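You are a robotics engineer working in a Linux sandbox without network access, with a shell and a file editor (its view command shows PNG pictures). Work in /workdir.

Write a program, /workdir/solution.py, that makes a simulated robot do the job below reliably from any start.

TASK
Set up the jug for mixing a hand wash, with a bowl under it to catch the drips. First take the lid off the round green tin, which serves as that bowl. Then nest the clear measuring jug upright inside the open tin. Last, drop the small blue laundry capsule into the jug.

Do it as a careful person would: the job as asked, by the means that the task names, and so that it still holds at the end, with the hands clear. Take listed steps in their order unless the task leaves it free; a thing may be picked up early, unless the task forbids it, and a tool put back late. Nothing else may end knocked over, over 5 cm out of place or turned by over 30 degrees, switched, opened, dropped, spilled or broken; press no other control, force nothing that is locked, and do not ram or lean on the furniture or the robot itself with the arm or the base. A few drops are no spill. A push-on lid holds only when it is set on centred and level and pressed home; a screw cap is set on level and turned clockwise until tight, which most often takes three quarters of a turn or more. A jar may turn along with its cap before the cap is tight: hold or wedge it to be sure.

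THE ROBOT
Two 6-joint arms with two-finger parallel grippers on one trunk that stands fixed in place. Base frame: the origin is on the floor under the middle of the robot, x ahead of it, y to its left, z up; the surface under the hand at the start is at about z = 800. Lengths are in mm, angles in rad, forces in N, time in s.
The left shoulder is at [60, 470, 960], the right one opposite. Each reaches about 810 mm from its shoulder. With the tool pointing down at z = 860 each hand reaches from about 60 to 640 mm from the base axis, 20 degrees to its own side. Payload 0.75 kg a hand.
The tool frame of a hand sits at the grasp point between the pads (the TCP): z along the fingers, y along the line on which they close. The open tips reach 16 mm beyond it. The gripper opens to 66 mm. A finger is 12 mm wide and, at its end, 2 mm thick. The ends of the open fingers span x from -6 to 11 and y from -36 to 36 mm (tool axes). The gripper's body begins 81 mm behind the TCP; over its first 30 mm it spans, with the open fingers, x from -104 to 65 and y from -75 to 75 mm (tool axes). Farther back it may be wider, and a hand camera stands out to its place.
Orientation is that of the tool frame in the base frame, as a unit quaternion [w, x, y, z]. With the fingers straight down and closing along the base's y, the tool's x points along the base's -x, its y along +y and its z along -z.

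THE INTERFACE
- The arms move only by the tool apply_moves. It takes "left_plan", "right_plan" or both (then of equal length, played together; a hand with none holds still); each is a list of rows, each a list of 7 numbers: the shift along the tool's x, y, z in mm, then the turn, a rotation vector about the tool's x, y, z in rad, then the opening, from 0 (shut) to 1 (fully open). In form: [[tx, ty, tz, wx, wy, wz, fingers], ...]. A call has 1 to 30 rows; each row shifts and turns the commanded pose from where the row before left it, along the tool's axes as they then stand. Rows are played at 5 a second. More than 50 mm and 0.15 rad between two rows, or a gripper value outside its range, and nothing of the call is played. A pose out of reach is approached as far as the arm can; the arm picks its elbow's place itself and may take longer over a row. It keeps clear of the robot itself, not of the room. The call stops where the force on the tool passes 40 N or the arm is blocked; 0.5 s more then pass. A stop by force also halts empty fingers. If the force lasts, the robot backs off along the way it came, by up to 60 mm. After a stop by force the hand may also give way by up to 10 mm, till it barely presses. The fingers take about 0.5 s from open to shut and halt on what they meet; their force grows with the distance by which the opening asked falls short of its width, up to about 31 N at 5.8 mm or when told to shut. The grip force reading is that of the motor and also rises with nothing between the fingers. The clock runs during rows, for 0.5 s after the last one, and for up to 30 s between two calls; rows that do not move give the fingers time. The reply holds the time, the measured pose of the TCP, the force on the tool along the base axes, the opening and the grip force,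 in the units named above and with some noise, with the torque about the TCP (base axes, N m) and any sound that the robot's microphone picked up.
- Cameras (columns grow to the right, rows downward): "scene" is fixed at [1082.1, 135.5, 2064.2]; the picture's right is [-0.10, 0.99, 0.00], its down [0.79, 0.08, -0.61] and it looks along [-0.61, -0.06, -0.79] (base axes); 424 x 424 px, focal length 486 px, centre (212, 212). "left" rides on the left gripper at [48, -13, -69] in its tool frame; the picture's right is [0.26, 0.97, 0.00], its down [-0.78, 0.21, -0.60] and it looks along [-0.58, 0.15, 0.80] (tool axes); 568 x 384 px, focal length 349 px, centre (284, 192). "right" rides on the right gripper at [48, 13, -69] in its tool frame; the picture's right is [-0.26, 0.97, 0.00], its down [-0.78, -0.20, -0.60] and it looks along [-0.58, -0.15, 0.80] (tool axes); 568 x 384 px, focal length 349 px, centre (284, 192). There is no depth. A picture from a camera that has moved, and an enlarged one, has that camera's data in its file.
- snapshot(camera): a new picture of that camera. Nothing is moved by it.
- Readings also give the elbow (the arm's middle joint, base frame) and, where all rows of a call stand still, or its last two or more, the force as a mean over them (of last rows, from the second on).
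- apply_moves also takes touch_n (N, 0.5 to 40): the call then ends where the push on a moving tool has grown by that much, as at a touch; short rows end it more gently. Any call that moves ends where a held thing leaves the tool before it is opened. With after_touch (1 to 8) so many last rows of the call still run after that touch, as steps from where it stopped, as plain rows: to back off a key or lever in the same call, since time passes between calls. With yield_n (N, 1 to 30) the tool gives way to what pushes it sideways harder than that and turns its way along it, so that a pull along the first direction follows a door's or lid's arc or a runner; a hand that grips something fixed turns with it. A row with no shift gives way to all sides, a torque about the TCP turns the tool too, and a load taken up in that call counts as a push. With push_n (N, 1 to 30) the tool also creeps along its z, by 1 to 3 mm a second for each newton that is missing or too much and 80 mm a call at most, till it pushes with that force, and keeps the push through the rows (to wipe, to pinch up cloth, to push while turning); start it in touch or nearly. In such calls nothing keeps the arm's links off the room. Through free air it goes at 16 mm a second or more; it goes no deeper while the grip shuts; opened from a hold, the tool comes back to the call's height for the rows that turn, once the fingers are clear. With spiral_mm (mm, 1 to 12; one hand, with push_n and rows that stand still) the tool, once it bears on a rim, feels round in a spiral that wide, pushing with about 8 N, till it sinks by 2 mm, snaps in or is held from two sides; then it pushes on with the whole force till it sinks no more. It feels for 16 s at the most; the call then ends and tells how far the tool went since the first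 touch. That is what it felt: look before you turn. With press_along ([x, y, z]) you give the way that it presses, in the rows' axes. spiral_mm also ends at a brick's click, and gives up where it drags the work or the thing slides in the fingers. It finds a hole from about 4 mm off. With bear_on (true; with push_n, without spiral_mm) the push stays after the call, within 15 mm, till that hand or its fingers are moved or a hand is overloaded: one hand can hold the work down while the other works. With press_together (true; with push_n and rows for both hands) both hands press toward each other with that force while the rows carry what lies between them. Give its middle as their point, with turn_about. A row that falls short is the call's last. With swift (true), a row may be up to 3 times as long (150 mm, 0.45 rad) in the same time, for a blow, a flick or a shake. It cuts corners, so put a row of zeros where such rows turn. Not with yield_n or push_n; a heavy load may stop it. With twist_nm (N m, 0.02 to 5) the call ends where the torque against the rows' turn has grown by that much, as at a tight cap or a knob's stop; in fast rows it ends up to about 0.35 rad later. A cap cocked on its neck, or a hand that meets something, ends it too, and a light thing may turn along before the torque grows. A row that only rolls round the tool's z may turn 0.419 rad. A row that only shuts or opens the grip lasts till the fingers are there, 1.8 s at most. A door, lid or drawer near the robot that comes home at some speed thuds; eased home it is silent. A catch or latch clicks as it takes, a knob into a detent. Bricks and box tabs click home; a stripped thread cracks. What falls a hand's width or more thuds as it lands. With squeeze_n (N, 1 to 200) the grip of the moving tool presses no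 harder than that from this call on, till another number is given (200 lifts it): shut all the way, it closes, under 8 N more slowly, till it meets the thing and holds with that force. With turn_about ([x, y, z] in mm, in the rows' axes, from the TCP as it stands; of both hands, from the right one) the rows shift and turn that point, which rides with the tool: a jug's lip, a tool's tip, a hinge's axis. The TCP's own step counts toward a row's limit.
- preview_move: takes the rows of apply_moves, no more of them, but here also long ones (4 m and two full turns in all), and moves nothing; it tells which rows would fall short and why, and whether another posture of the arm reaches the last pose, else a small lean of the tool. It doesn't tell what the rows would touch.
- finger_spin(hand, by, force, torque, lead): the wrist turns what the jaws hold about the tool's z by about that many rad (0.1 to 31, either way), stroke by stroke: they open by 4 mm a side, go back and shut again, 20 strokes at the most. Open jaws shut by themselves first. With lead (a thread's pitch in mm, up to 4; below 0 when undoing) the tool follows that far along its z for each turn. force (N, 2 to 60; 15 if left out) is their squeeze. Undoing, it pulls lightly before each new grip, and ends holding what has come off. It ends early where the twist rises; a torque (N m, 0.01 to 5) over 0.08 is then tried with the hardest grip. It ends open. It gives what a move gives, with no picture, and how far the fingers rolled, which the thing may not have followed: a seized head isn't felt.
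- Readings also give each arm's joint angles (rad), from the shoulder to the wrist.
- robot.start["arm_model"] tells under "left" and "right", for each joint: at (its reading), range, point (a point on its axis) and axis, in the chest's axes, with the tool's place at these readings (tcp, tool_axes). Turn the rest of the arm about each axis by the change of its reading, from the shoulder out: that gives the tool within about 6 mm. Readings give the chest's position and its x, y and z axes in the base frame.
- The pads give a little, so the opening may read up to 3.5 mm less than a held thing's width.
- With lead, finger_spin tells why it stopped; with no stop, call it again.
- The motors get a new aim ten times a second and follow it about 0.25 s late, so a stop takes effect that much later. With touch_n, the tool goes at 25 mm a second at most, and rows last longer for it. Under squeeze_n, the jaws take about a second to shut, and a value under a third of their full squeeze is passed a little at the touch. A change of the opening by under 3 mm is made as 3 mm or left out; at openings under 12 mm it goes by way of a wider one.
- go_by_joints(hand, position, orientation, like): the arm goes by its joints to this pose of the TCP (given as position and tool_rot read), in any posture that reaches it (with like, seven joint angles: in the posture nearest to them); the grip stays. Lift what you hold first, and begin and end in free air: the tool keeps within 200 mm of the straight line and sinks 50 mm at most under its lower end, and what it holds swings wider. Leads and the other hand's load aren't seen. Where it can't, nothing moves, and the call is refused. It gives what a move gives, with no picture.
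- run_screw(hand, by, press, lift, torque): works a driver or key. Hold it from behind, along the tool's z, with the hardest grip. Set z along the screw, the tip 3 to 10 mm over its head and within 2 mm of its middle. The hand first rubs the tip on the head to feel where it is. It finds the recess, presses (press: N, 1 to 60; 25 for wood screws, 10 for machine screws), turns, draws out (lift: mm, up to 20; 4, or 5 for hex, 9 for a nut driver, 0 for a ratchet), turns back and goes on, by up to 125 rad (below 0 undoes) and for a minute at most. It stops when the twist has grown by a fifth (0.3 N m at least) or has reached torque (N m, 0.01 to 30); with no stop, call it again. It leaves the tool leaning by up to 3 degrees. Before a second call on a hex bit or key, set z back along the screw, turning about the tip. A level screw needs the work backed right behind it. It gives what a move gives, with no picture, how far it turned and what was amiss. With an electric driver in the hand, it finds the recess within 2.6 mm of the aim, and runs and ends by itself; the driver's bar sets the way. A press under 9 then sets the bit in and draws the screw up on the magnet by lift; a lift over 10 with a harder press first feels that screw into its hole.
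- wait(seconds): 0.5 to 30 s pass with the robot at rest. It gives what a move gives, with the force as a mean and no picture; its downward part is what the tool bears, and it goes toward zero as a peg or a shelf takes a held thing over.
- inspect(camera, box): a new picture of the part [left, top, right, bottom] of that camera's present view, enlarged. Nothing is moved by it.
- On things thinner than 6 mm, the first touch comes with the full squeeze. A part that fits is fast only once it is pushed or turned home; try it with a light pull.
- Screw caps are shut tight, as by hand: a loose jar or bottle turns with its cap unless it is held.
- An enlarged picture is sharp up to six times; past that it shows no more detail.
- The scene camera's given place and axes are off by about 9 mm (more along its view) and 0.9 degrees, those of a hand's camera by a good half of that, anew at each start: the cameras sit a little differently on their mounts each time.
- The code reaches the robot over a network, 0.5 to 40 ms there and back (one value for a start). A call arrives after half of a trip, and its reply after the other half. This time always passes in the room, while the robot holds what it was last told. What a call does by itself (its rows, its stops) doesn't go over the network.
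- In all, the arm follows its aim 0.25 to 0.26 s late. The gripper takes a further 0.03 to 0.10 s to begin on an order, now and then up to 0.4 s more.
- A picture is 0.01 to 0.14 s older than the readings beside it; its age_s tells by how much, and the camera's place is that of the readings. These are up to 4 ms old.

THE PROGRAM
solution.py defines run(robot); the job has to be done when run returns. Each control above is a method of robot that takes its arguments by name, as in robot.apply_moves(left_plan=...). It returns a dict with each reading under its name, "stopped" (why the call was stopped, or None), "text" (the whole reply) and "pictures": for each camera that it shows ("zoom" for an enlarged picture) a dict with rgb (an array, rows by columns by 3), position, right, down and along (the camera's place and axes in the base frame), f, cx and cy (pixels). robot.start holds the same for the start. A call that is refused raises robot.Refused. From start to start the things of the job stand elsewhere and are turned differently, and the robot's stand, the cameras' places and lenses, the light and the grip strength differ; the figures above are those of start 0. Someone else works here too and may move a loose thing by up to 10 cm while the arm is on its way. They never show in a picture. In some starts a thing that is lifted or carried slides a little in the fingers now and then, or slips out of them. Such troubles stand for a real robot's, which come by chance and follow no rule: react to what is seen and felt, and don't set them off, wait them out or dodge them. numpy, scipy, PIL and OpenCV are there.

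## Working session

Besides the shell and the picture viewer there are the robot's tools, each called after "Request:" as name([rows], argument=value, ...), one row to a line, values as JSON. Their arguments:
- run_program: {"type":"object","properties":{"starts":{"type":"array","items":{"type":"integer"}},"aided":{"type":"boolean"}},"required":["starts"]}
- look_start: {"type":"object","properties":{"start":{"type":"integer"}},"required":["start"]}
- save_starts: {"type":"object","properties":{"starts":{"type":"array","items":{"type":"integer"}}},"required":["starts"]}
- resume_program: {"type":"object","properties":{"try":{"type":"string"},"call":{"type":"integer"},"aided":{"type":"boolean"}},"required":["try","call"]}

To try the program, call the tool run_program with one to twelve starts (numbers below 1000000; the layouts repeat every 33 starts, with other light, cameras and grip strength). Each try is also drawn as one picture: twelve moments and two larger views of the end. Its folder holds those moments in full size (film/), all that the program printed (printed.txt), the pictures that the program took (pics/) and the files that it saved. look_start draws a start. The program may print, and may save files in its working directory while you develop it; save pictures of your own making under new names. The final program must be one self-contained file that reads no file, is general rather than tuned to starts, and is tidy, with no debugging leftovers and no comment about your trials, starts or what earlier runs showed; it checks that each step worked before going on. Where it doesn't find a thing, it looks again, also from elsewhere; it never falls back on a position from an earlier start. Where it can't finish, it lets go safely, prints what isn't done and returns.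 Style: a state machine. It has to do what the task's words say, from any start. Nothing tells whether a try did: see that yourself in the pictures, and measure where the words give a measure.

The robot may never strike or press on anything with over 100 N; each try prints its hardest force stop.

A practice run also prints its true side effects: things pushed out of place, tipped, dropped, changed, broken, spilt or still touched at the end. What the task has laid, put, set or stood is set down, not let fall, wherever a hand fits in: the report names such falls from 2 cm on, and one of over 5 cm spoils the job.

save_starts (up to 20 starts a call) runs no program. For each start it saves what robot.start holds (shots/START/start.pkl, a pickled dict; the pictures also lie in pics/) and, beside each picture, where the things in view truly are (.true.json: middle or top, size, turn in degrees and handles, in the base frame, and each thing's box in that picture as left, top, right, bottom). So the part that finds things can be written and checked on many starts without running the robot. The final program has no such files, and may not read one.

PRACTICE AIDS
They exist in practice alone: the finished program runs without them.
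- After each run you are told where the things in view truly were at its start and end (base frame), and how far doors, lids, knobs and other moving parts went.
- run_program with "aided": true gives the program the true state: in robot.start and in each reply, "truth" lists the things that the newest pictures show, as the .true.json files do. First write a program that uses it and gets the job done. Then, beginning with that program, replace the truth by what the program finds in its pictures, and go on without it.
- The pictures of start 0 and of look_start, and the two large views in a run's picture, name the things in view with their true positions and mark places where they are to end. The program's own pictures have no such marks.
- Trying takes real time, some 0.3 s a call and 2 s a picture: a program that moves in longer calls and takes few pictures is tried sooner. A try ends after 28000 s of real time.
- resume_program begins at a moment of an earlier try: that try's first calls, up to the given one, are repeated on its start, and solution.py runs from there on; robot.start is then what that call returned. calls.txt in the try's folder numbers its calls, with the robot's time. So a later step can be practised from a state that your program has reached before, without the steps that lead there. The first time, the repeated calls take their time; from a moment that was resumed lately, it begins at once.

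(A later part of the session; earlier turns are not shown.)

```bash
cd /workdir && cat src/60_bench.py src/70_errand.py
```

```text
# ---------------------------------------------------------------- looking at the table

WORK_AREA = ((190, 710), (-640, 640))
CELL = 10
SEARCH_RADIUS = 130.0
LOOKOUT_HEIGHT = TABLE + 220        # least height of a hand that does not know what is under it


def table_points(spacing):
    x, y = grid(*(np.arange(low, high + 1, spacing) for low, high in WORK_AREA))
    return np.c_[x, y, np.full(len(x), TABLE)]


CELLS = table_points(CELL).reshape(-1, np.ptp(WORK_AREA[1]) // CELL + 1, 3)


def rest_pose(hand, yaw=0.0, lean=0.0):
    axes = tool_axes(yaw, lean)
    return Pose(hand.shoulder + (220, 30 * np.sign(hand.shoulder[1]), 390) + hand.last * axes[:, 2], axes)


def lookout(hand, place, best_slant):
    """The best pose from which a hand's camera looks down on a place, and its cost."""
    spin, slant, distance = grid(ring(16), np.linspace(0, 0.9, 10), (335.0, 375.0, 420.0, 480.0))
    sight = tool_axes(bearing(place - hand.shoulder), slant) @ about(2, spin)
    cameras = Pose(flat(place) + TABLE * UP - distance[:, None] * sight[..., 2], sight @ about(0, -0.1))
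    tools = cameras @ hand.mount.inverse()
    q = hand.solve(tools)
    costs = 6 * (slant - best_slant) ** 2 + 0.006 * distance + 0.1 * abs(q - hand.angles).sum(-1)
    costs[~hand.reaches(q) | (tools.position[:, 2] < LOOKOUT_HEIGHT)] = np.inf
    return tools[np.argmin(costs)], costs.min()


def outline(place, radius, height):
    return np.vstack([flat(place) + beads(16, radius, TABLE + z, 0)[:, :3] for z in (0, height)])


class Bench:
    """The things on the table as last seen, and the empty hands' moves over them."""

    def __init__(self, link):
        self.link = link
        self.hands = [Hand(link, side) for side in SIDES]
        self.things = {}
        self.views = []             # since the survey began
        self.scene = None
        self.front = np.inf         # the table is known to come this near to the robot

    def cylinders(self, but=None):
        return np.vstack([np.empty((0, 4))] + [t.cylinders for name, t in self.things.items() if name != but])

    def go(self, hand, pose, layer=ALL_THINGS):
        """Bring a hand to a pose, over the things; the other hand makes way first."""
        for other in self.hands:
            if other is not hand:
                self.park(other)
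        self.fly(hand, pose, layer)

    def fly(self, hand, pose, layer=ALL_THINGS):
        cylinders = np.vstack([self.cylinders(), layer])
        hand.follow(route(hand, hand.tool, pose, cylinders, hand_spheres(hand.gap))[0])

    def park(self, hand):
        if norm(hand.tool.position - rest_pose(hand).position) > 40:
            self.fly(hand, rest_pose(hand))

    def forget_views(self):
        self.views, self.scene = [], None

    def look_at(self, place, slant=0.0):
        options = [(hand, *lookout(hand, place, slant)) for hand in self.hands]
        hand, pose, cost = min(options, key=lambda option: option[2])
        if not np.isfinite(cost):
            raise Setback("no hand can look there")
        self.go(hand, pose)
        self.views.append(hand.look())
        return hand, self.views[-1]

    def places(self, kinds):
        """Where to look for a thing: where it was, where the scene camera suggests, everywhere."""
        last = self.things.get(kinds[0].name)
        if last:
            yield last.position
        if self.scene is None:
            for hand in self.hands:
                self.park(hand)
            self.scene = View(self.link.picture("scene"))
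        points = table_points(6)
        score = np.max([scores(self.scene, kind.round_shape or kind.shape, points + kind.foot * UP, np.eye(3), 1)
                        for kind in kinds], 0)
        hints = peaks(points, score * (score > 0.3), 2, 90.0)
        yield from hints
        near = last.position if last else points.mean(0)
        sweep = np.stack(grid((330.0, 510.0), np.linspace(-475, 475, 6), TABLE), -1)
        yield from sweep[np.argsort(norm(sweep - near))]

    def sight(self, kinds, place, radius):
        hand, view = self.look_at(place, kinds[0].slant)
        found = [(sighting, kind) for kind in kinds if (sighting := locate(view, kind, place, radius))]
        if not found:
            return None, None
        sighting, kind = max(found, key=lambda option: option[0].merit)
        if kind not in CAPSULES:
            hand.level_by(view, sighting)
        return sighting, kind

    def find(self, *kinds):
        """Find a thing that may look like any of these kinds."""
        for place in self.places(kinds):
            sighting, kind = self.sight(kinds, place, SEARCH_RADIUS)
            if sighting and sighting.seen < 0.7:
                sighting, kind = self.sight(kinds, sighting.pose.position, 50.0)
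            if sighting:
                position = flat(sighting.pose.position) + (TABLE + kind.foot) * UP
                self.things[kind.name] = Thing(kind, Pose(position, sighting.pose.axes))
                return self.things[kind.name]
        raise Setback(f"the {kinds[0].name} is nowhere to be seen")

    def floor_plan(self):
        """Which cells of the table were seen bare, and which were seen and never bare."""
        bare, seen = np.zeros((2, *CELLS.shape[:2]), bool)
        for view in self.views:
            view = copy(view)
            view.valid = view.valid.copy()
            for thing in self.things.values():
                view.hide(outline(thing.position, thing.kind.radius + 12, thing.kind.foot + thing.kind.height), 2)
            pixels = view.project(CELLS)
            shown = view.sees(pixels) & (CELLS[..., 0] > self.front) & (unit(view.pose.position - CELLS)[..., 2] > 0.6)
            if shown.sum() < 100:
                continue
            colour = cv2.remap(cv2.GaussianBlur(view.rgb, (0, 0), 3).astype(np.float32),
                               pixels.astype(np.float32), None, cv2.INTER_LINEAR)
            light = np.log(colour.mean(-1) + 30)
            odd = shown & ((light > np.percentile(light[shown], 35) + 0.42)
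                           | (np.ptp(colour, axis=-1) > 0.3 * (colour.max(-1) + 20)))
            odd = cv2.dilate(odd.astype(np.uint8), np.ones((3, 3))) > 0
            bare |= shown & ~odd
            seen |= shown | odd
        return bare, seen & ~bare

    def spots(self, thing):
        """Spots with room for a thing, the best first, and whether each was seen to be bare."""
        bare, cluttered = self.floor_plan()
        radius = thing.kind.radius
        disc = cv2.getStructuringElement(cv2.MORPH_ELLIPSE, (2 * round(radius / CELL) - 1,) * 2).astype(np.float32)
        unknown = cv2.filter2D((~bare).astype(np.float32), -1, disc / disc.sum())
        room = CELL * cv2.distanceTransform((~cluttered).astype(np.uint8), cv2.DIST_L2, 5).clip(0, 50) - radius
        usable = (room > 0) & (CELLS[..., 0] > self.front + radius - CELL)
        costs = 0.15 * norm(flat(CELLS - thing.position)) + 15 * unknown - 0.5 * np.minimum(room, 30)
        for other in self.things.values():
            if other is not thing:
                room = cylinder_gap(CELLS[..., None, :], radius, other.cylinders)
                usable &= (room > 25) & (norm(flat(CELLS - other.position)) > other.kind.radius)
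                costs -= np.minimum(room, 45) if other.kind is TIN else 0.7 * np.minimum(room, 100)
        spots, costs, unknown = (a[::2, ::2][usable[::2, ::2]] for a in (CELLS, costs, unknown))
        return [(spots[i], unknown[i] < 0.04) for i in np.argsort(costs)]

    def plan_aside(self, thing, planner):
        """A plan to put a thing on the best bare spot for which the planner has one."""
        looked = []
        for _ in range(8):
            plan, is_bare = next(((plan, is_bare) for spot, is_bare in self.spots(thing)
                                  if (plan := planner(spot))), (None, True))
            if is_bare or any(norm(plan.goal.position - place) < 30 for place in looked):
                return plan
            looked.append(plan.goal.position)
            self.look_at(plan.goal.position)
        return None


# ---------------------------------------------------------------- handling

SINKING_FORCE = 7.0         # what the joints' friction reads as while the hand sinks freely


class Errand:
    """One thing's way from where it lies to where it is let go."""

    def __init__(self, bench, plan):
        self.bench, self.plan = bench, plan
        self.hand, self.grip, self.kind = plan.hand, plan.grip, plan.thing.kind
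        self.first_grasp = self.grasp = plan.grasp
        self.holding = False

    def watch(self, name, radius):
        """Measure a thing anew from the hand; gives its pose and the tool's."""
        thing, view = self.bench.things[name], self.hand.look()
        if self.holding and self.kind in CAPSULES:
            bulk = np.vstack([beads(12, self.kind.radius + 3, z, 0)[:, :3] for z in (-4, self.kind.height + 2)])
            view.hide((self.hand.tool_in(view) @ self.grasp.inverse()).apply(bulk), 4)
        sighting = track(view, thing, radius)
        if sighting is None:
            raise Setback(f"the {name} is no longer where it was")
        if thing.kind not in CAPSULES:
            self.hand.level_by(view, sighting)
        self.bench.things[name] = Thing(thing.kind, sighting.pose)
        return sighting.pose, self.hand.tool_in(view)

    def steer(self, name, relative, heights, tolerance):
        """Come down in stages to a pose relative to a thing, looking after every move."""
        pose, tool = self.watch(name, 32.0)
        for height in heights:
            for attempt in range(6):
                self.hand.move((pose @ relative).shifted(height * UP), 10.0)
                pose, tool = self.watch(name, 12.0)
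                miss = (pose @ relative).position + height * UP - tool.position
                miss = miss @ about(2, bearing(tool.axes[:, 1]) + np.pi / 2)
                if (abs(miss) < np.array(tolerance) * (1 + height / 25 + attempt / 6)).all():
                    break
            else:
                raise Setback(f"the hand does not settle over the {name}")
        return pose.inverse() @ tool

    def pick_up(self):
        hand, grip = self.hand, self.grip
        self.bench.go(hand, (self.plan.thing.pose @ self.grasp).shifted(HOVER * UP), SMALL_THINGS)
        hand.grip(grip.open_gap)
        reached = self.steer(self.kind.name, self.grasp, (38.0, 8.0, 0.0), grip.tolerance)
        miss = self.grasp.inverse().apply(reached.position)
        self.first_grasp = self.grasp = self.grasp @ Pose(miss * (1, 0, 1))
        self.origin = self.bench.things[self.kind.name].pose
        hand.grip(0.0, 6, squeeze_n=grip.squeeze)
        self.holding = True
        self.check_hold()
        hand.move(hand.tool.shifted(18 * UP), 5.0)
        self.check_hold()

    def check_hold(self):
        least, most = self.grip.held_gaps
        self.holding = self.holding and least < self.hand.gap < most
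        if not self.holding:
            raise Setback(f"the {self.kind.name} is not in the fingers")

    def watch_load(self):
        """Measure how the thing sits in the fingers now."""
        self.check_hold()
        view = self.hand.look()
        tool = self.hand.tool_in(view)
        kind = LID if self.kind is SEATED_LID else self.kind
        if kind not in CAPSULES and (sighting := track_held(view, kind, tool, self.first_grasp)):
            self.grasp = sighting.pose.inverse() @ tool
        return view

    def bring(self, pose, step=14.0):
        """Move the held thing to a pose, setting it upright as far as the reach allows."""
        planned = (pose @ self.plan.grasp).axes
        righting = turn_vector(swing(planned @ self.grasp.axes[2], UP))
        for share in (1.0, 0.5, 0.0):
            tool = Pose(pose.position, turn(share * righting) @ planned @ self.grasp.axes.T) @ self.grasp
            if self.hand.reaches(self.hand.solve(tool), 0.95):
                break
        self.hand.move(tool, step)
        self.check_hold()

    def carry(self):
        self.watch_load()
        self.bring(carried(Pose(self.origin.position, about(2, self.origin.yaw))))
        self.bring(carried(self.plan.goal), 20.0)

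    def set_down(self, pose):
        """Lower the thing until it stands, let go and rise."""
        hand = self.hand
        self.watch_load()
        self.bring(pose.shifted(9 * UP), 8.0)
        pressed = 0.0
        for _ in range(16):
            height = hand.reading.position[2]
            hand.push(-2.5 * UP)
            pressed = max(pressed + 2.5 - (height - hand.reading.position[2]), 0)
            if pressed > (2.5 if hand.force[2] > SINKING_FORCE + 4 else 6.0):
                break
        hand.push(0.7 * pressed * UP)
        self.bench.things[self.kind.name] = Thing(self.kind, pose)
        self.let_go()

    def let_go(self):
        self.hand.grip(max(self.grip.open_gap - 10, self.hand.gap + 12), 4, squeeze_n=200)
        self.holding = False
        self.hand.follow(ascent(self.hand, self.hand.tool, self.hand.tool.position[2] + HOVER, 10.0))
        self.hand.grip(FULL_GAP)

    def put_aside(self):
        self.pick_up()
        self.carry()
        self.set_down(self.plan.goal)

    def nest(self):
        self.pick_up()
        self.carry()
        for height in (CARRY_HEIGHT, 45.0):
            for attempt in range(6):
                view = self.watch_load()
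                tin = self.bench.things["tin"]
                sighting = track(view, tin, 32.0) or track(view, tin, SEARCH_RADIUS)
                if sighting is None:
                    raise Setback("the tin is not under the jug")
                self.bench.things["tin"] = Thing(TIN, sighting.pose)
                goal = Pose(flat(sighting.pose.position) + (TABLE + TIN_FLOOR) * UP, self.plan.goal.axes)
                jug = self.hand.tool_in(view) @ self.grasp.inverse()
                if norm(flat(jug.position - goal.position)) < 5 + attempt:
                    break
                self.bring(goal.shifted((height - TIN_FLOOR) * UP), 8.0)
            else:
                raise Setback("the jug does not settle over the tin")
            if height == CARRY_HEIGHT:
                self.bring(goal.shifted((45.0 - TIN_FLOOR) * UP), 8.0)
        self.set_down(goal)

    def drop(self):
        self.pick_up()
        hand, tool = self.hand, self.plan.goal @ self.plan.grasp
        relative = self.bench.things["jug"].pose.inverse() @ tool
        cylinders = np.vstack([self.bench.cylinders(but="capsule"), SMALL_THINGS])
        hand.follow(route(hand, hand.tool, tool.shifted(HOVER * UP), cylinders,
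                          loaded_spheres(self.kind, self.grasp), 25.0)[0])
        self.check_hold()
        self.steer("jug", relative, (35.0,), (2.0, 2.0, 3.0))
        hand.move(self.bench.things["jug"].pose @ relative, 10.0)
        self.watch("jug", 12.0)
        self.bench.things["capsule"] = Thing(self.kind, self.bench.things["jug"].pose)
        self.let_go()

    def break_off(self):
        """Put a held thing back, and take the open hand away."""
        least, most = self.grip.held_gaps
        if self.holding and least < self.hand.gap < most:
            back = Pose(self.origin.position, about(2, self.origin.yaw))
            riding = loaded_spheres(self.kind, self.grasp)
            self.hand.follow(route(self.hand, self.hand.tool, (back @ self.grasp).shifted(25 * UP),
                                   self.bench.cylinders(but=self.kind.name), riding, 20.0)[0])
            self.set_down(back)
        else:
            self.let_go()
```

```bash
cd /workdir && cat src/80_job.py dev/t_debug.py; cat dev/sumr.py dev/lg.sh dev/ed.py
```

```text
# ---------------------------------------------------------------- the job

class State(Enum):
    PREPARE = auto()
    SURVEY = auto()
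    OPEN_TIN = auto()
    NEST_JUG = auto()
    PASS_JUG = auto()
    FREE_CAPSULE = auto()
    DROP_CAPSULE = auto()
    RECOVER = auto()
    WITHDRAW = auto()
    END = auto()


STEPS = {State.OPEN_TIN: "take the lid off the tin",
         State.NEST_JUG: "nest the jug in the tin",
         State.DROP_CAPSULE: "drop the capsule into the jug"}
SLACKS = (0.0, 0.5, 0.9)
MOST_SURVEYS = 16
MOST_SETBACKS, MOST_ALIKE = 10, 4


class Job:
    """The state machine: each state's method returns the next state."""

    def __init__(self, robot):
        self.robot = robot
        self.bench = Bench(Link(robot))
        self.errand = None
        self.undone = list(STEPS)
        self.surveys = 0
        self.setbacks = Counter()
        self.capsule_freed = False

    def run(self):
        state = State.PREPARE
        while state is not State.END:
            try:
                state = getattr(self, state.name.lower())()
            except (Setback, self.robot.Refused) as trouble:
                print(f"{state.name}: {trouble}")
                self.setbacks[str(trouble)] += 1
                state = State.RECOVER if self.setbacks.total() < MOST_SETBACKS + 4 else State.END
        for step in self.undone:
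            print(f"Not done: {STEPS[step]}.")

    def prepare(self):
        """Calibrate each hand's camera on its fingers, with something light behind them."""
        for hand in self.bench.hands:
            self.bench.park(hand)
        for hand in self.bench.hands:
            hand.grip(FULL_GAP)
            for yaw, lean in ((0.0, 0.9), (0.0, 1.2), (0.7, 0.9), (-0.7, 0.9), (0.0, 0.3)):
                self.bench.fly(hand, rest_pose(hand, yaw, lean))
                if hand.calibrate():
                    break
        return State.SURVEY

    def survey(self):
        """Find all things, and choose the first step that is not done."""
        bench = self.bench
        bench.forget_views()
        self.surveys += 1
        lid = bench.find(SEATED_LID, LID)
        if lid.kind is SEATED_LID:
            tin = bench.things["tin"] = Thing(TIN, Pose(flat(lid.position) + TABLE * UP))
        else:
            tin = bench.find(TIN)
        jug = bench.find(JUG)
        if blue_in(bench.views[-1], jug):
            capsule = bench.things["capsule"] = Thing(CAPSULES[0], jug.pose)
        else:
            capsule = bench.find(*CAPSULES)
        if self.surveys == 1 or not np.isfinite(bench.front):
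            bench.front = min(tin.position[0] - TIN_RADIUS, jug.position[0] - JUG_FOOT)
        done = {State.OPEN_TIN: lid.kind is LID,
                State.NEST_JUG: norm(flat(jug.position - tin.position)) < JUG_FOOT and jug.pose.tilt < 0.12,
                State.DROP_CAPSULE: norm(flat(capsule.position - jug.position)) < JUG_FOOT - 5}
        self.undone = [step for step in STEPS if not done[step]]
        return self.undone[0] if self.undone and self.surveys < MOST_SURVEYS else State.WITHDRAW

    def open_tin(self):
        lid = self.bench.things["lid"]
        cylinders = np.vstack([self.bench.things[name].cylinders for name in ("jug", "capsule")])
        for slack in SLACKS:
            plan = self.bench.plan_aside(lid, lambda spot: cheapest(
                plan_move(hand, lid, spot, cylinders, slack) for hand in self.bench.hands))
            if plan:
                return self.carry_out(plan, Errand.put_aside)
        raise Setback("there is no spot for the lid within reach")

    def nest_jug(self):
        plan = self.plan_nesting(self.bench.things["jug"], SLACKS[:2])
        if plan is None:
            return State.PASS_JUG
        if not self.capsule_freed and not self.plan_dropping(self.bench.things["capsule"], Thing(JUG, plan.goal), SLACKS[:1]):
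            return State.FREE_CAPSULE
        return self.carry_out(plan, Errand.nest)

    def pass_jug(self):
        """No hand reaches both the jug and the tin: stand the jug where one does."""
        jug = self.bench.things["jug"]
        return self.relay(jug, lambda moved: self.plan_nesting(moved, SLACKS[:1]), 1.0)

    def free_capsule(self):
        """The capsule lies where it can't be fetched from: lay it where it can."""
        self.capsule_freed = True
        things = self.bench.things
        nested = things["jug"] if State.NEST_JUG not in self.undone else Thing(JUG, self.plan_nesting(things["jug"], SLACKS).goal)
        return self.relay(things["capsule"], lambda moved: self.plan_dropping(moved, nested, SLACKS[:1]), 5.0)

    def drop_capsule(self):
        plan = self.plan_dropping(self.bench.things["capsule"], self.bench.things["jug"], SLACKS)
        return self.carry_out(plan, Errand.drop) if plan else State.FREE_CAPSULE

    def recover(self):
        if self.errand:
            self.errand.hand.mishaps.append(self.errand.hand.tool)
            self.errand.break_off()
            self.errand = None
        hopeful = self.setbacks.total() < MOST_SETBACKS and max(self.setbacks.values()) < MOST_ALIKE
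        return State.SURVEY if hopeful else State.WITHDRAW

    def withdraw(self):
        for hand in self.bench.hands:
            self.bench.park(hand)
        return State.END

    def carry_out(self, plan, action):
        self.errand = Errand(self.bench, plan)
        action(self.errand)
        self.errand = None
        return State.SURVEY

    def plan_nesting(self, jug, slacks):
        tin, capsule = self.bench.things["tin"], self.bench.things["capsule"]
        spot = flat(tin.position) + (TABLE + TIN_FLOOR) * UP

        def crowding(goals):
            return 4 * np.maximum(1 - norm(flat(goals.apply((HANDLE_REACH, 0, 0)) - capsule.position)) / 180, 0)

        plans = (cheapest(plan_move(hand, jug, spot, self.bench.cylinders(but="jug"), slack, crowding)
                          for hand in self.bench.hands) for slack in slacks)
        return next(filter(None, plans), None)

    def plan_dropping(self, capsule, jug, slacks):
        cylinders = np.vstack([jug.cylinders] + [self.bench.things[name].cylinders for name in ("tin", "lid")])
        plans = (cheapest(plan_drop(hand, capsule, jug, cylinders, slack) for hand in self.bench.hands)
                 for slack in slacks)
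        return next(filter(None, plans), None)

    def relay(self, thing, plan_next, fair_cost):
        """Put a thing down on a spot from which the next step has a plan."""
        cylinders = self.bench.cylinders(but=thing.kind.name)

        def planner(spot, slack, most_cost):
            plan = cheapest(plan_move(hand, thing, spot, cylinders, slack) for hand in self.bench.hands)
            following = plan and plan_next(Thing(thing.kind, plan.goal))
            return plan if following and following.cost < most_cost else None

        for slack in SLACKS:
            for most_cost in (fair_cost, np.inf):
                plan = self.bench.plan_aside(thing, lambda spot: planner(spot, slack, most_cost))
                if plan:
                    return self.carry_out(plan, Errand.put_aside)
        raise Setback(f"the {thing.kind.name} is out of reach")


def run(robot):
    Job(robot).run()


# ---- dev instrumentation
_plain_run = run
def run(robot):
    import sys,os,time,pickle,traceback; sys.path.insert(0,'/workdir/dev'); from wrap import Logged
    np.set_printoptions(precision=1,suppress=True,linewidth=200)
    G=globals(); r=Logged(robot); os.makedirs('dbg',exist_ok=True); cnt=[0]
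    NAMES={'lid':'lid','tin':'mending tin','jug':'measuring jug','capsule':'laundry capsule'}
    def truth(kind):
        t=r.truth.get(NAMES[kind.name]) or (r.truth.get('mending tin') if kind.name=='lid' else None)
        if not t or 'yaw' not in t: return None
        p=np.array([*t['centre'][:2],t['foot_top_z'][0]+(46 if t['name']!=NAMES[kind.name] else 0)])
        return p-14*heading(np.radians(t['yaw'])) if kind.name=='jug' else p
    last={}
    b0=G['best_of']
    def best(ss,*a): ss=list(ss); last["s"]=ss; return b0(ss,*a)
    G['best_of']=best
    def spy(name,getkind):
        f=G[name]
        def g(view,*a,**k):
            t=time.process_time(); last['s']=[]; s=f(view,*a,**k); kind=getkind(a); x=s or max(last['s'],key=lambda s:s.merit,default=None); cnt[0]+=1
            im=(255*(view.rgb/255.)**0.75).astype(np.uint8); T=truth(kind)
            if x:
                for c in kind.shape(x.pose.inverse().apply(view.pose.position)):
                    px=trace(view,c,x.pose.position,x.pose.axes)[1]
                    for p,w,b in zip(px,c.weight*np.ones(len(px)),view.sees(px)):
                        if w>0 and b: cv2.circle(im,(int(p[0]*8),int(p[1]*8)),12,(255,0,0) if s else (255,0,255),-1,cv2.LINE_AA,3)
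            msg=f"{name} {kind.name}{int(kind.foot)} "+(f"{'ok' if s else 'NO'} {x.support:.2f}/{x.seen:.2f}" if x else 'NONE')
            cv2.putText(im,f"{cnt[0]} {msg}",(3,18),0,0.6,(255,255,0),2); cv2.imwrite(f'dbg/{cnt[0]:03d}.jpg',im[...,::-1])
            pickle.dump((r.n,name,(view.pose.position,view.pose.axes),cv2.imencode('.png',view.valid)[1],[(('T',z.kind.name,z.kind.foot,z.pose.position,z.pose.axes) if isinstance(z,Thing) else ('K',z.name,z.foot) if isinstance(z,Kind) else ('P',z.position,z.axes) if isinstance(z,Pose) else ('V',z)) for z in a],getattr(view,'n',0)),open(f'dbg/{cnt[0]:03d}.pk','wb'))
            r.say(f' #{cnt[0]}',msg,*((x.pose.position,'tilt %.1f yaw %.0f'%(np.degrees(x.pose.tilt),np.degrees(x.pose.yaw)),*(('err',x.pose.position-T) if T is not None else ())) if x else ()),'%.1fs'%(time.process_time()-t))
            return s
        G[name]=g
    for n in ('locate','track','track_held','locate_leaning'):
        if n in G: spy(n,lambda a:getattr(a[0],'kind',a[0]))
    def after(cls,name,fn,before=None):
        f=getattr(cls,name)
        def g(self,*a,**k):
            if before: before(self,*a,**k)
            x=f(self,*a,**k)
            if fn: fn(self,x,*a,**k)
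            return x
        setattr(cls,name,g)
    after(Hand,'look',lambda s,v:setattr(v,'n',r.n))
    after(Hand,'calibrate',lambda s,x:r.say('calib',s.side,x,s.mount.position-s.given_mount.position))
    after(Hand,'move',lambda s,x,p,*a:r.say('  move',s.side[0],p.position,'miss',s.tool.position-p.position,'F',s.force,'gap',s.gap,'str',int(s.stretch(s.angles))))
    after(Hand,'push',lambda s,x,d:r.say('  push',d[2].round(1),s.tool.position,'F',s.force))
    after(Hand,'grip',lambda s,x,*a,**k:r.say('  grip',a[0],s.gap,s.tool.position))
    after(Bench,'fly',lambda s,x,h,p,*a:r.say('  fly',h.side[0],p.position,'miss',h.tool.position-p.position,'q',h.angles))
    def plan(s,p,a):
        T=p.thing.pose@p.grasp; r.say('PLAN',a.__name__,p.thing.kind.name,p.hand.side,'cost %.1f lean %.2f az %.0f'%(p.cost,np.arcsin(-T.axes[2,0]),np.degrees(bearing(p.grasp.position))),'goal',p.goal.position,'q',p.hand.solve(T),'offs',np.degrees(p.hand.offsets))
    after(Job,'carry_out',None,plan)
    def fp(s,x):
        cv2.imwrite(f'dbg/map{r.n:03d}.png',cv2.resize(np.dstack([x[0]*0,x[0]*160,x[1]*255]).astype(np.uint8)[::-1,::-1],None,fx=5,fy=5,interpolation=0))
    after(Bench,'floor_plan',fp)
    for st in State:
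        if st is not State.END: after(Job,st.name.lower(),None,lambda s,n=st.name:r.say('STATE',n,'t=%.0f'%r.state['clock']))
    G['print']=lambda *a:(r.say('PRINT',*a),__import__('builtins').print(*a))
    if 'dev_hook' in G: dev_hook(r,after)
    try: _plain_run(r)
    except Exception: r.say(traceback.format_exc()); print("CRASH",traceback.format_exc()[-200:])
    r.say('END t=%.0f'%r.state['clock'])
import sys,glob,re
cap=int(sys.argv[2]) if len(sys.argv)>2 else 8
for d in sorted(glob.glob('/workdir/runs/'+sys.argv[1]),key=lambda d:(d.split('_start')[0],int(re.findall(r'\d+',d)[-1]))):
    L=open(d+'/out.txt').read().split('\n')
    print(d.split('/')[-1],' '.join(l.split()[2][:4] for l in L if ' STATE ' in l and 'SURVEY' not in l and 'PREPARE' not in l)[:90],L[-2][:80])
    X=[l for l in L if re.search(r'PRINT|!!|calib.*False|(track\w*|locate) (jug|tin|capsule)\d+ NO|track\w* lid\d+ NO|Error',l) and 'pop' not in l and 'thud' not in l]
    for l in X[:cap]: print('    ',re.sub(' +',' ',l)[:130])
    if len(X)>cap: print('     ...',len(X))
#!/bin/bash
# lg.sh run from to [grep]
awk -v a=$2 -v b=$3 '$1+0>=a && $1+0<=b' /workdir/runs/$1/out.txt | grep -E "${4:-.}" | sed -E 's/([0-9]{2,})\.[0-9]?([] ])/\1\2/g; s/ [0-9.]+s$//; s/\[ +/[/g' | tr -s ' ' | cut -c1-135 | head -${5:-70}
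def sub(f,a,b,n=1):
    f='/workdir/src/'+f+'.py' if '/' not in f else f
    s=open(f).read(); assert s.count(a)>=1,(f,a); open(f,'w').write(s.replace(a,b) if n==0 else s.replace(a,b,n))
def cut(f,a,b,new):
    f='/workdir/src/'+f+'.py' if '/' not in f else f
    s=open(f).read(); i=s.index(a); j=s.index(b,i) if b else len(s); open(f,'w').write(s[:i]+new+s[j:])
```

View /workdir/start0/pics/000_scene.png

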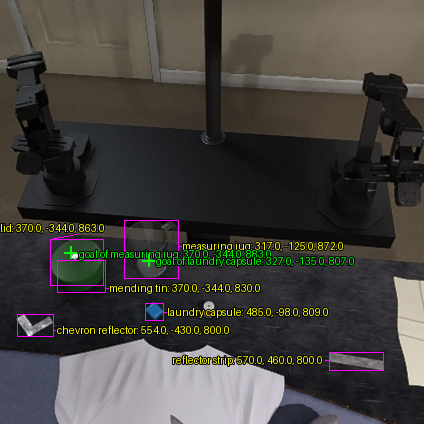

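```bash
cd /workdir && cat dev/t_plan.py dev/env.py dev/wrap.py dev/replay.py dev/lag3.py; ls runs; ls runs/013_start1
```

```text
from env import *
for s in range(33):
    st,P=shot(s);link,H=hands_of(st);t=time.time()
    tin=Thing(TIN,P['mending tin']);jug=Thing(JUG,P['measuring jug']);cap=Thing(CAPSULES[0],P['laundry capsule'])
    for sl in (0,.5,.9):
        pj=cheapest(plan_move(h,jug,tin.position+4*UP,np.vstack([tin.cylinders,cap.cylinders]),sl) for h in H.values())
        if pj: break
    nest=Thing(JUG,pj.goal if pj else tin.pose)
    for s2 in (0,.5,.9):
        pc=cheapest(plan_drop(h,cap,nest,np.vstack([tin.cylinders,nest.cylinders]),s2) for h in H.values())
        if pc: break
    print(s,*[x.position[:2].astype(int) for x in (tin,jug,cap)],sl,show(pj),'|',s2,show(pc),'%.1fs'%(time.time()-t))
import sys,glob,pickle,json,time,os
sys.path.insert(0,'/workdir/dev')
from data import *
for _f in sorted(glob.glob('/workdir/src/*.py')): exec(compile(open(_f).read(),_f,'exec'))
np.set_printoptions(precision=1,suppress=True,linewidth=200)
def tool_of(state,h):
    q=state[h+'_tool_rot'];return Pose(np.array(state[h+'_position']),Rotation.from_quat(q[1:]+q[:1]).as_matrix())
def true_pose(t):
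    y=np.radians(t['yaw']);p=np.array([*t['centre'][:2],t['foot_top_z'][0]])
    if t['name']=='measuring jug': p=p-14*heading(y)
    return Pose(p,about(2,y))
def items(pat):
    for run in sorted(glob.glob('/workdir/runs/'+pat)):
        for e in entries(run):
            if e['name'] in('snapshot','inspect'):
                e['run']=os.path.basename(run);e['cam']=e['args']['camera'];e['pic']=list(e['reply']['pictures'].values())[0]
                e['shut']='lid' not in e['truth'] or e['truth']['lid']['foot_top_z'][0]>830 and e['truth']['lid']['foot_top_z'][0]<850
                yield e
def draw(view,shape,pose,text='',im=None,col=(255,0,0)):
    im=lab(view.rgb,text) if im is None else im
    for c in shape(pose.inverse().apply(view.pose.position)):
        _,px,n=trace(view,c,pose.position,pose.axes);w=c.weight*np.ones(len(px));s=view.sees(px)
        for p,a,b in zip(px,w,s):
            if a>0 and abs(p).max()<3000: cv2.circle(im,(int(p[0]*8),int(p[1]*8)),10,col if b else (0,0,255),-1,cv2.LINE_AA,3)
    return im
def crop(im,view,P,mm,size=256):
    u=view.project(P);k=size/(2*mm*view.scale(P));return cv2.warpAffine(im,np.array([[k,0,size/2-k*u[0]],[0,k,size/2-k*u[1]]]),(size,size),flags=cv2.INTER_AREA)
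class _R: pass
def hands_of(start):
    r=_R();r.start=start;link=Link(r);return link,{s:Hand(link,s) for s in SIDES}
def hviews(pat):
    """entries with calibrated hand views"""
    for run in sorted(glob.glob('/workdir/runs/'+pat)):
        link,H=hands_of(next(entries(run))['reply'])
        for e in items(os.path.basename(run)):
            link.readings=e['state']
            if e['cam']=='scene': e['view']=View(e['pic'])
            else:
                h=e['hand']=H[e['cam']]
                link.picture=lambda c:e['pic']
                if e['tag']=='fingers': assert h.calibrate()
                e['view']=h.look()
            e['H']=H
            yield e
def shade(im,view):
    im=im.copy();c,_=cv2.findContours(1-view.valid,cv2.RETR_LIST,cv2.CHAIN_APPROX_NONE);cv2.drawContours(im,c,-1,(0,120,255),1);return im
def shot(s):
    st=pickle.load(open(f'/workdir/shots/{s}/start.pkl','rb'));tr={}
    for f in glob.glob(f'/workdir/shots/{s}/pics/*.true.json'):
        t=json.load(open(f));tr.update({t['name']:t for t in (t if isinstance(t,list) else t['things'])})
    return st,{n:true_pose(t) for n,t in tr.items() if 'yaw' in t}
def show(p):
    if not p: return '      ---      '
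    T=p.thing.pose@p.grasp;q=p.hand.solve(T)
    return f"{p.hand.side[0]} c{p.cost:4.1f} l{np.arcsin(-T.axes[2,0]):5.2f} az{np.degrees(bearing(p.grasp.position)):4.0f} q5 {q[5]:4.1f}"
"""dev only: logs every call of the robot"""
import pickle,builtins,traceback,time,cv2,numpy as np
class Logged:
    def __init__(s,robot):
        s._r=robot;s.start=robot.start;s.Refused=robot.Refused;s.n=0;s.state=robot.start;s.truth={}
        s.f=open('log.pk','wb');s.out=open('out.txt','w');s._put('start',{},robot.start)
    def _put(s,name,k,r):
        if 'left_position' in r: s.state=r
        for t in r.get('truth',[]): s.truth[t['name']]=t
        r=dict(r);r['pictures']={c:dict(p,rgb=cv2.imencode('.png',p['rgb'])[1]) for c,p in r.get('pictures',{}).items()}
        pickle.dump(dict(n=s.n,name=name,args=k,reply=r,tag=getattr(s,'_tag',''),truth=dict(s.truth),state={a:b for a,b in s.state.items() if a not in('pictures','truth','text')}),s.f);s.f.flush()
    def __getattr__(s,name):
        if name.startswith('_'): raise AttributeError(name)
        def f(**k):
            r=getattr(s._r,name)(**k);s.n+=1;s._put(name,k,r)
            import re
            x=[l for l in r['text'].split('\n') if not re.match(r'(left_|right_|clock|chest|taken|\d\.\d+ times|(left|right) joints allow|stops so far)',l)]
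            if x: s.say('  !!',[l[:130] for l in x])
            return r
        return f
    def say(s,*a): builtins.print(s.n,*a,file=s.out,flush=True)
from env import *
KN={('lid',0):LID,('lid',46):SEATED_LID,('tin',0):TIN,('jug',0):JUG,('capsule',0):CAPSULES[0]}
def calls(pat,fn=None,kind=None,ids=None):
    for run in sorted(glob.glob('/workdir/runs/'+pat)):
        want={}
        for f in sorted(glob.glob(run+'/dbg/*.pk')):
            i=int(f[-6:-3]);n,name,vp,valid,args,vn=pickle.load(open(f,'rb'))
            if (fn and name!=fn) or (kind and args[0][1]!=kind) or (ids and i not in ids): continue
            a=[Thing(KN[z[1],int(z[2])],Pose(z[3],z[4])) if z[0]=='T' else KN[z[1],int(z[2])] if z[0]=='K' else Pose(z[1],z[2]) if z[0]=='P' else z[1] for z in args]
            want.setdefault(vn,[]).append((i,name,vp,valid,a))
        if not want: continue
        with open(run+'/log.pk','rb') as f:
            while want:
                e=pickle.load(f)
                for i,name,vp,valid,a in want.pop(e['n'],[]):
                    p=dict(list(e['reply']['pictures'].values())[0]);p['rgb']=cv2.imdecode(p['rgb'],1)
                    v=View(p,Pose(*vp));v.valid=cv2.imdecode(valid,0)
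                    yield os.path.basename(run)+':%d'%i,v,globals()[name],a,e
def brief(s): return 'NO' if not s else f"{s.support:.2f}/{s.seen:.2f} {s.pose.position} t{np.degrees(s.pose.tilt):.1f} y{np.degrees(s.pose.yaw):.0f}"
from env import *
def series(run):
    es=entries(run); st=next(es)['reply']; link,H=hands_of(st)
    C={s:tool_of(st,s) for s in SIDES}; prev={s:H[s].angles for s in SIDES}
    for e in es:
        if e['name']!='apply_moves': continue
        s='left' if 'left_plan' in e['args'] else 'right'; h=H[s]; qs=[h.angles_for(C[s])]
        for r in e['args'][s+'_plan']:
            C[s]=C[s]@Pose(np.array(r[:3],float),turn(np.array(r[3:6],float))); qs.append(h.angles_for(C[s]))
        R=tool_of(e['reply'],s)
        yield e,s,h,C[s],R,np.array(qs),prev[s]
        prev[s]=h.angles_for(R)
        if e['reply']['stopped']: C[s]=R
if __name__=='__main__':
  for e,s,h,C,R,qs,p in series('/workdir/runs/012_start1'):
    if s=='left' and (e['n']<135 or 553<e['n']<570 or 640<e['n']<663):
        print(e['n'],len(qs)-1,C.position-R.position,1000*(qs[-1]-h.angles_for(R)),'moved',(1000*(h.angles_for(R)-p)).astype(int))
  print(h.upper,h.fore,h.last)
003_start0
004_start0
005_start0
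006_start0
007_start1
007_start13
007_start14
007_start16
007_start24
007_start26
007_start28
007_start5
008_start21
009_start15
009_start2
009_start22
009_start29
009_start31
009_start4
010_start0
010_start4
012_start0
012_start1
013_start1
013_start16
013_start18
013_start31
calls.txt
dbg
film
film.png
log.pk
out.txt
pics
printed.txt
solution.py
```

```bash
cd /workdir/dev && python3 t_plan.py
```

```text
0 [ 370 -344] [ 326 -134] [485 -98] 0 r c 0.0 l-0.20 az  91 q5 -1.3 | 0 r c 1.8 l 0.15 az   0 q5 -0.2 0.1s
1 [ 448 -130] [317 126] [458  -9] 0 r c 0.7 l-0.60 az  90 q5 -2.3 | 0 l c 6.5 l-0.45 az  79 q5 -2.5 0.0s
2 [ 370 -174] [293  15] [474  30] 0 r c 0.0 l-0.20 az -98 q5 -2.0 | 0 r c 3.9 l-0.60 az 146 q5 -2.4 0.1s
3 [ 370 -147] [326 128] [502 -40] 0 r c 0.8 l-0.70 az-100 q5 -2.4 | 0 l c 7.1 l-0.60 az -11 q5  2.6 0.0s
4 [320 -86] [299 169] [432 130] 0 l c 0.3 l-0.50 az  80 q5 -1.8 | 0 l c 3.5 l-0.15 az   0 q5  1.9 0.0s
5 [370  41] [326 424] [440 161] 0 l c 0.0 l-0.20 az -88 q5 -0.0 | 0 l c 2.4 l-0.30 az   0 q5 -1.2 0.1s
6 [ 320 -167] [271 104] [437  10] 0 r c 0.3 l-0.50 az  89 q5  2.1 | 0 r c 2.6 l 0.30 az -90 q5 -0.3 0.1s
7 [320  -9] [404 253] [437 -31] 0 l c 0.0 l-0.20 az -91 q5  2.5 | 0 r c 4.6 l-0.60 az-101 q5  1.4 0.1s
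8 [ 370 -299] [ 338 -125] [ 499 -115] 0 r c 0.0 l-0.20 az  98 q5 -2.1 | 0 r c 1.7 l-0.30 az   0 q5  2.0 0.1s
9 [370  13] [448 251] [492 -10] 0 l c 0.1 l-0.30 az  81 q5 -2.5 | 0 r c 7.7 l-0.60 az-146 q5  1.7 0.0s
10 [ 320 -187] [371  69] [ 465 -173] 0 r c 0.4 l-0.50 az  80 q5 -2.3 | 0 r c 1.9 l-0.30 az 180 q5  1.1 0.1s
11 [370  35] [298 398] [379 162] 0 l c 0.0 l-0.20 az  91 q5 -1.3 | 0 l c 4.1 l-0.60 az -79 q5 -1.3 0.1s
12 [370 -83] [353 233] [514 161] 0 l c 0.5 l-0.60 az -99 q5 -1.7 | 0 l c 3.9 l-0.15 az 180 q5  2.1 0.0s
13 [ 370 -276] [312  -1] [ 525 -136] 0 r c 0.0 l-0.20 az -98 q5 -2.1 | 0 r c 1.7 l-0.30 az 180 q5 -2.3 0.1s
14 [ 370 -204] [324 139] [ 525 -140] 0 r c 1.0 l-0.70 az  89 q5 -2.0 | 0 r c 2.6 l 0.15 az -11 q5  0.8 0.0s
15 [ 320 -130] [300  46] [471 -59] 0 r c 0.1 l-0.30 az 118 q5  2.5 | 0 r c 2.6 l-0.45 az   0 q5  1.5 0.1s
16 [ 422 -130] [357 227] [530   8] 0.9       ---       | 0 l c 6.4 l-0.60 az -11 q5  2.7 0.1s
17 [ 370 -325] [329  -6] [ 538 -150] 0 r c 0.0 l-0.20 az  98 q5  1.9 | 0 r c 1.7 l-0.30 az 180 q5  2.2 0.1s
18 [ 420 -146] [461 118] [ 532 -123] 0 r c 2.3 l-0.80 az  89 q5 -2.4 | 0.9       ---       0.1s
19 [ 370 -265] [341  65] [519 -98] 0 r c 0.3 l-0.40 az  80 q5 -2.5 | 0 r c 1.9 l-0.30 az   0 q5  2.2 0.0s
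20 [370 -76] [352 117] [508  12] 0 l c 0.5 l-0.50 az -89 q5 -2.3 | 0 l c 5.2 l-0.60 az 101 q5 -2.0 0.1s
21 [370 -28] [349 247] [488 139] 0 l c 0.1 l-0.40 az  89 q5  2.4 | 0 l c 3.2 l-0.15 az 180 q5 -2.4 0.0s
22 [370 -47] [337 335] [523 217] 0 l c 0.3 l-0.40 az  70 q5 -1.9 | 0 l c 3.4 l-0.15 az   0 q5  1.7 0.0s
23 [370 -39] [331 267] [469 183] 0 l c 0.3 l-0.40 az -89 q5 -0.9 | 0 l c 3.3 l-0.15 az   0 q5 -1.8 0.1s
24 [ 420 -248] [384  35] [ 569 -213] 0 r c 0.3 l-0.40 az  79 q5  2.0 | 0 r c 3.1 l-0.45 az   0 q5  1.4 0.0s
25 [470 -97] [444 125] [571 135] 0 l c 1.9 l-0.80 az  79 q5 -1.4 | 0 l c 5.3 l-0.45 az   0 q5  2.3 0.0s
26 [420 -43] [352 177] [592 -40] 0 l c 0.4 l-0.50 az  80 q5 -1.6 | 0 r c 6.6 l-0.60 az  68 q5  2.5 0.0s
27 [ 401 -130] [363 117] [517 102] 0 r c 1.0 l-0.70 az-120 q5 -2.4 | 0 l c 5.3 l-0.30 az  90 q5  2.7 0.1s
28 [370 -84] [361 233] [495 103] 0 l c 0.5 l-0.60 az  80 q5 -1.2 | 0 l c 4.0 l-0.30 az   0 q5 -1.8 0.0s
29 [ 370 -210] [322  68] [ 516 -226] 0 r c 0.2 l-0.40 az  90 q5 -2.0 | 0 r c 2.5 l-0.45 az -79 q5  1.2 0.1s
30 [440 -80] [474 161] [508  52] 0 l c 1.0 l-0.70 az -89 q5  2.1 | 0 l c 5.2 l-0.45 az -79 q5 -2.1 0.0s
31 [ 370 -105] [436  97] [501 -87] 0 l c 0.8 l-0.60 az  99 q5  2.2 | 0.9 r c 5.2 l 0.00 az -11 q5 -0.1 0.1s
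32 [ 320 -303] [284 -45] [ 485 -107] 0 r c 0.0 l-0.20 az  91 q5  2.5 | 0 r c 1.8 l 0.15 az   0 q5  0.2 0.1s
```

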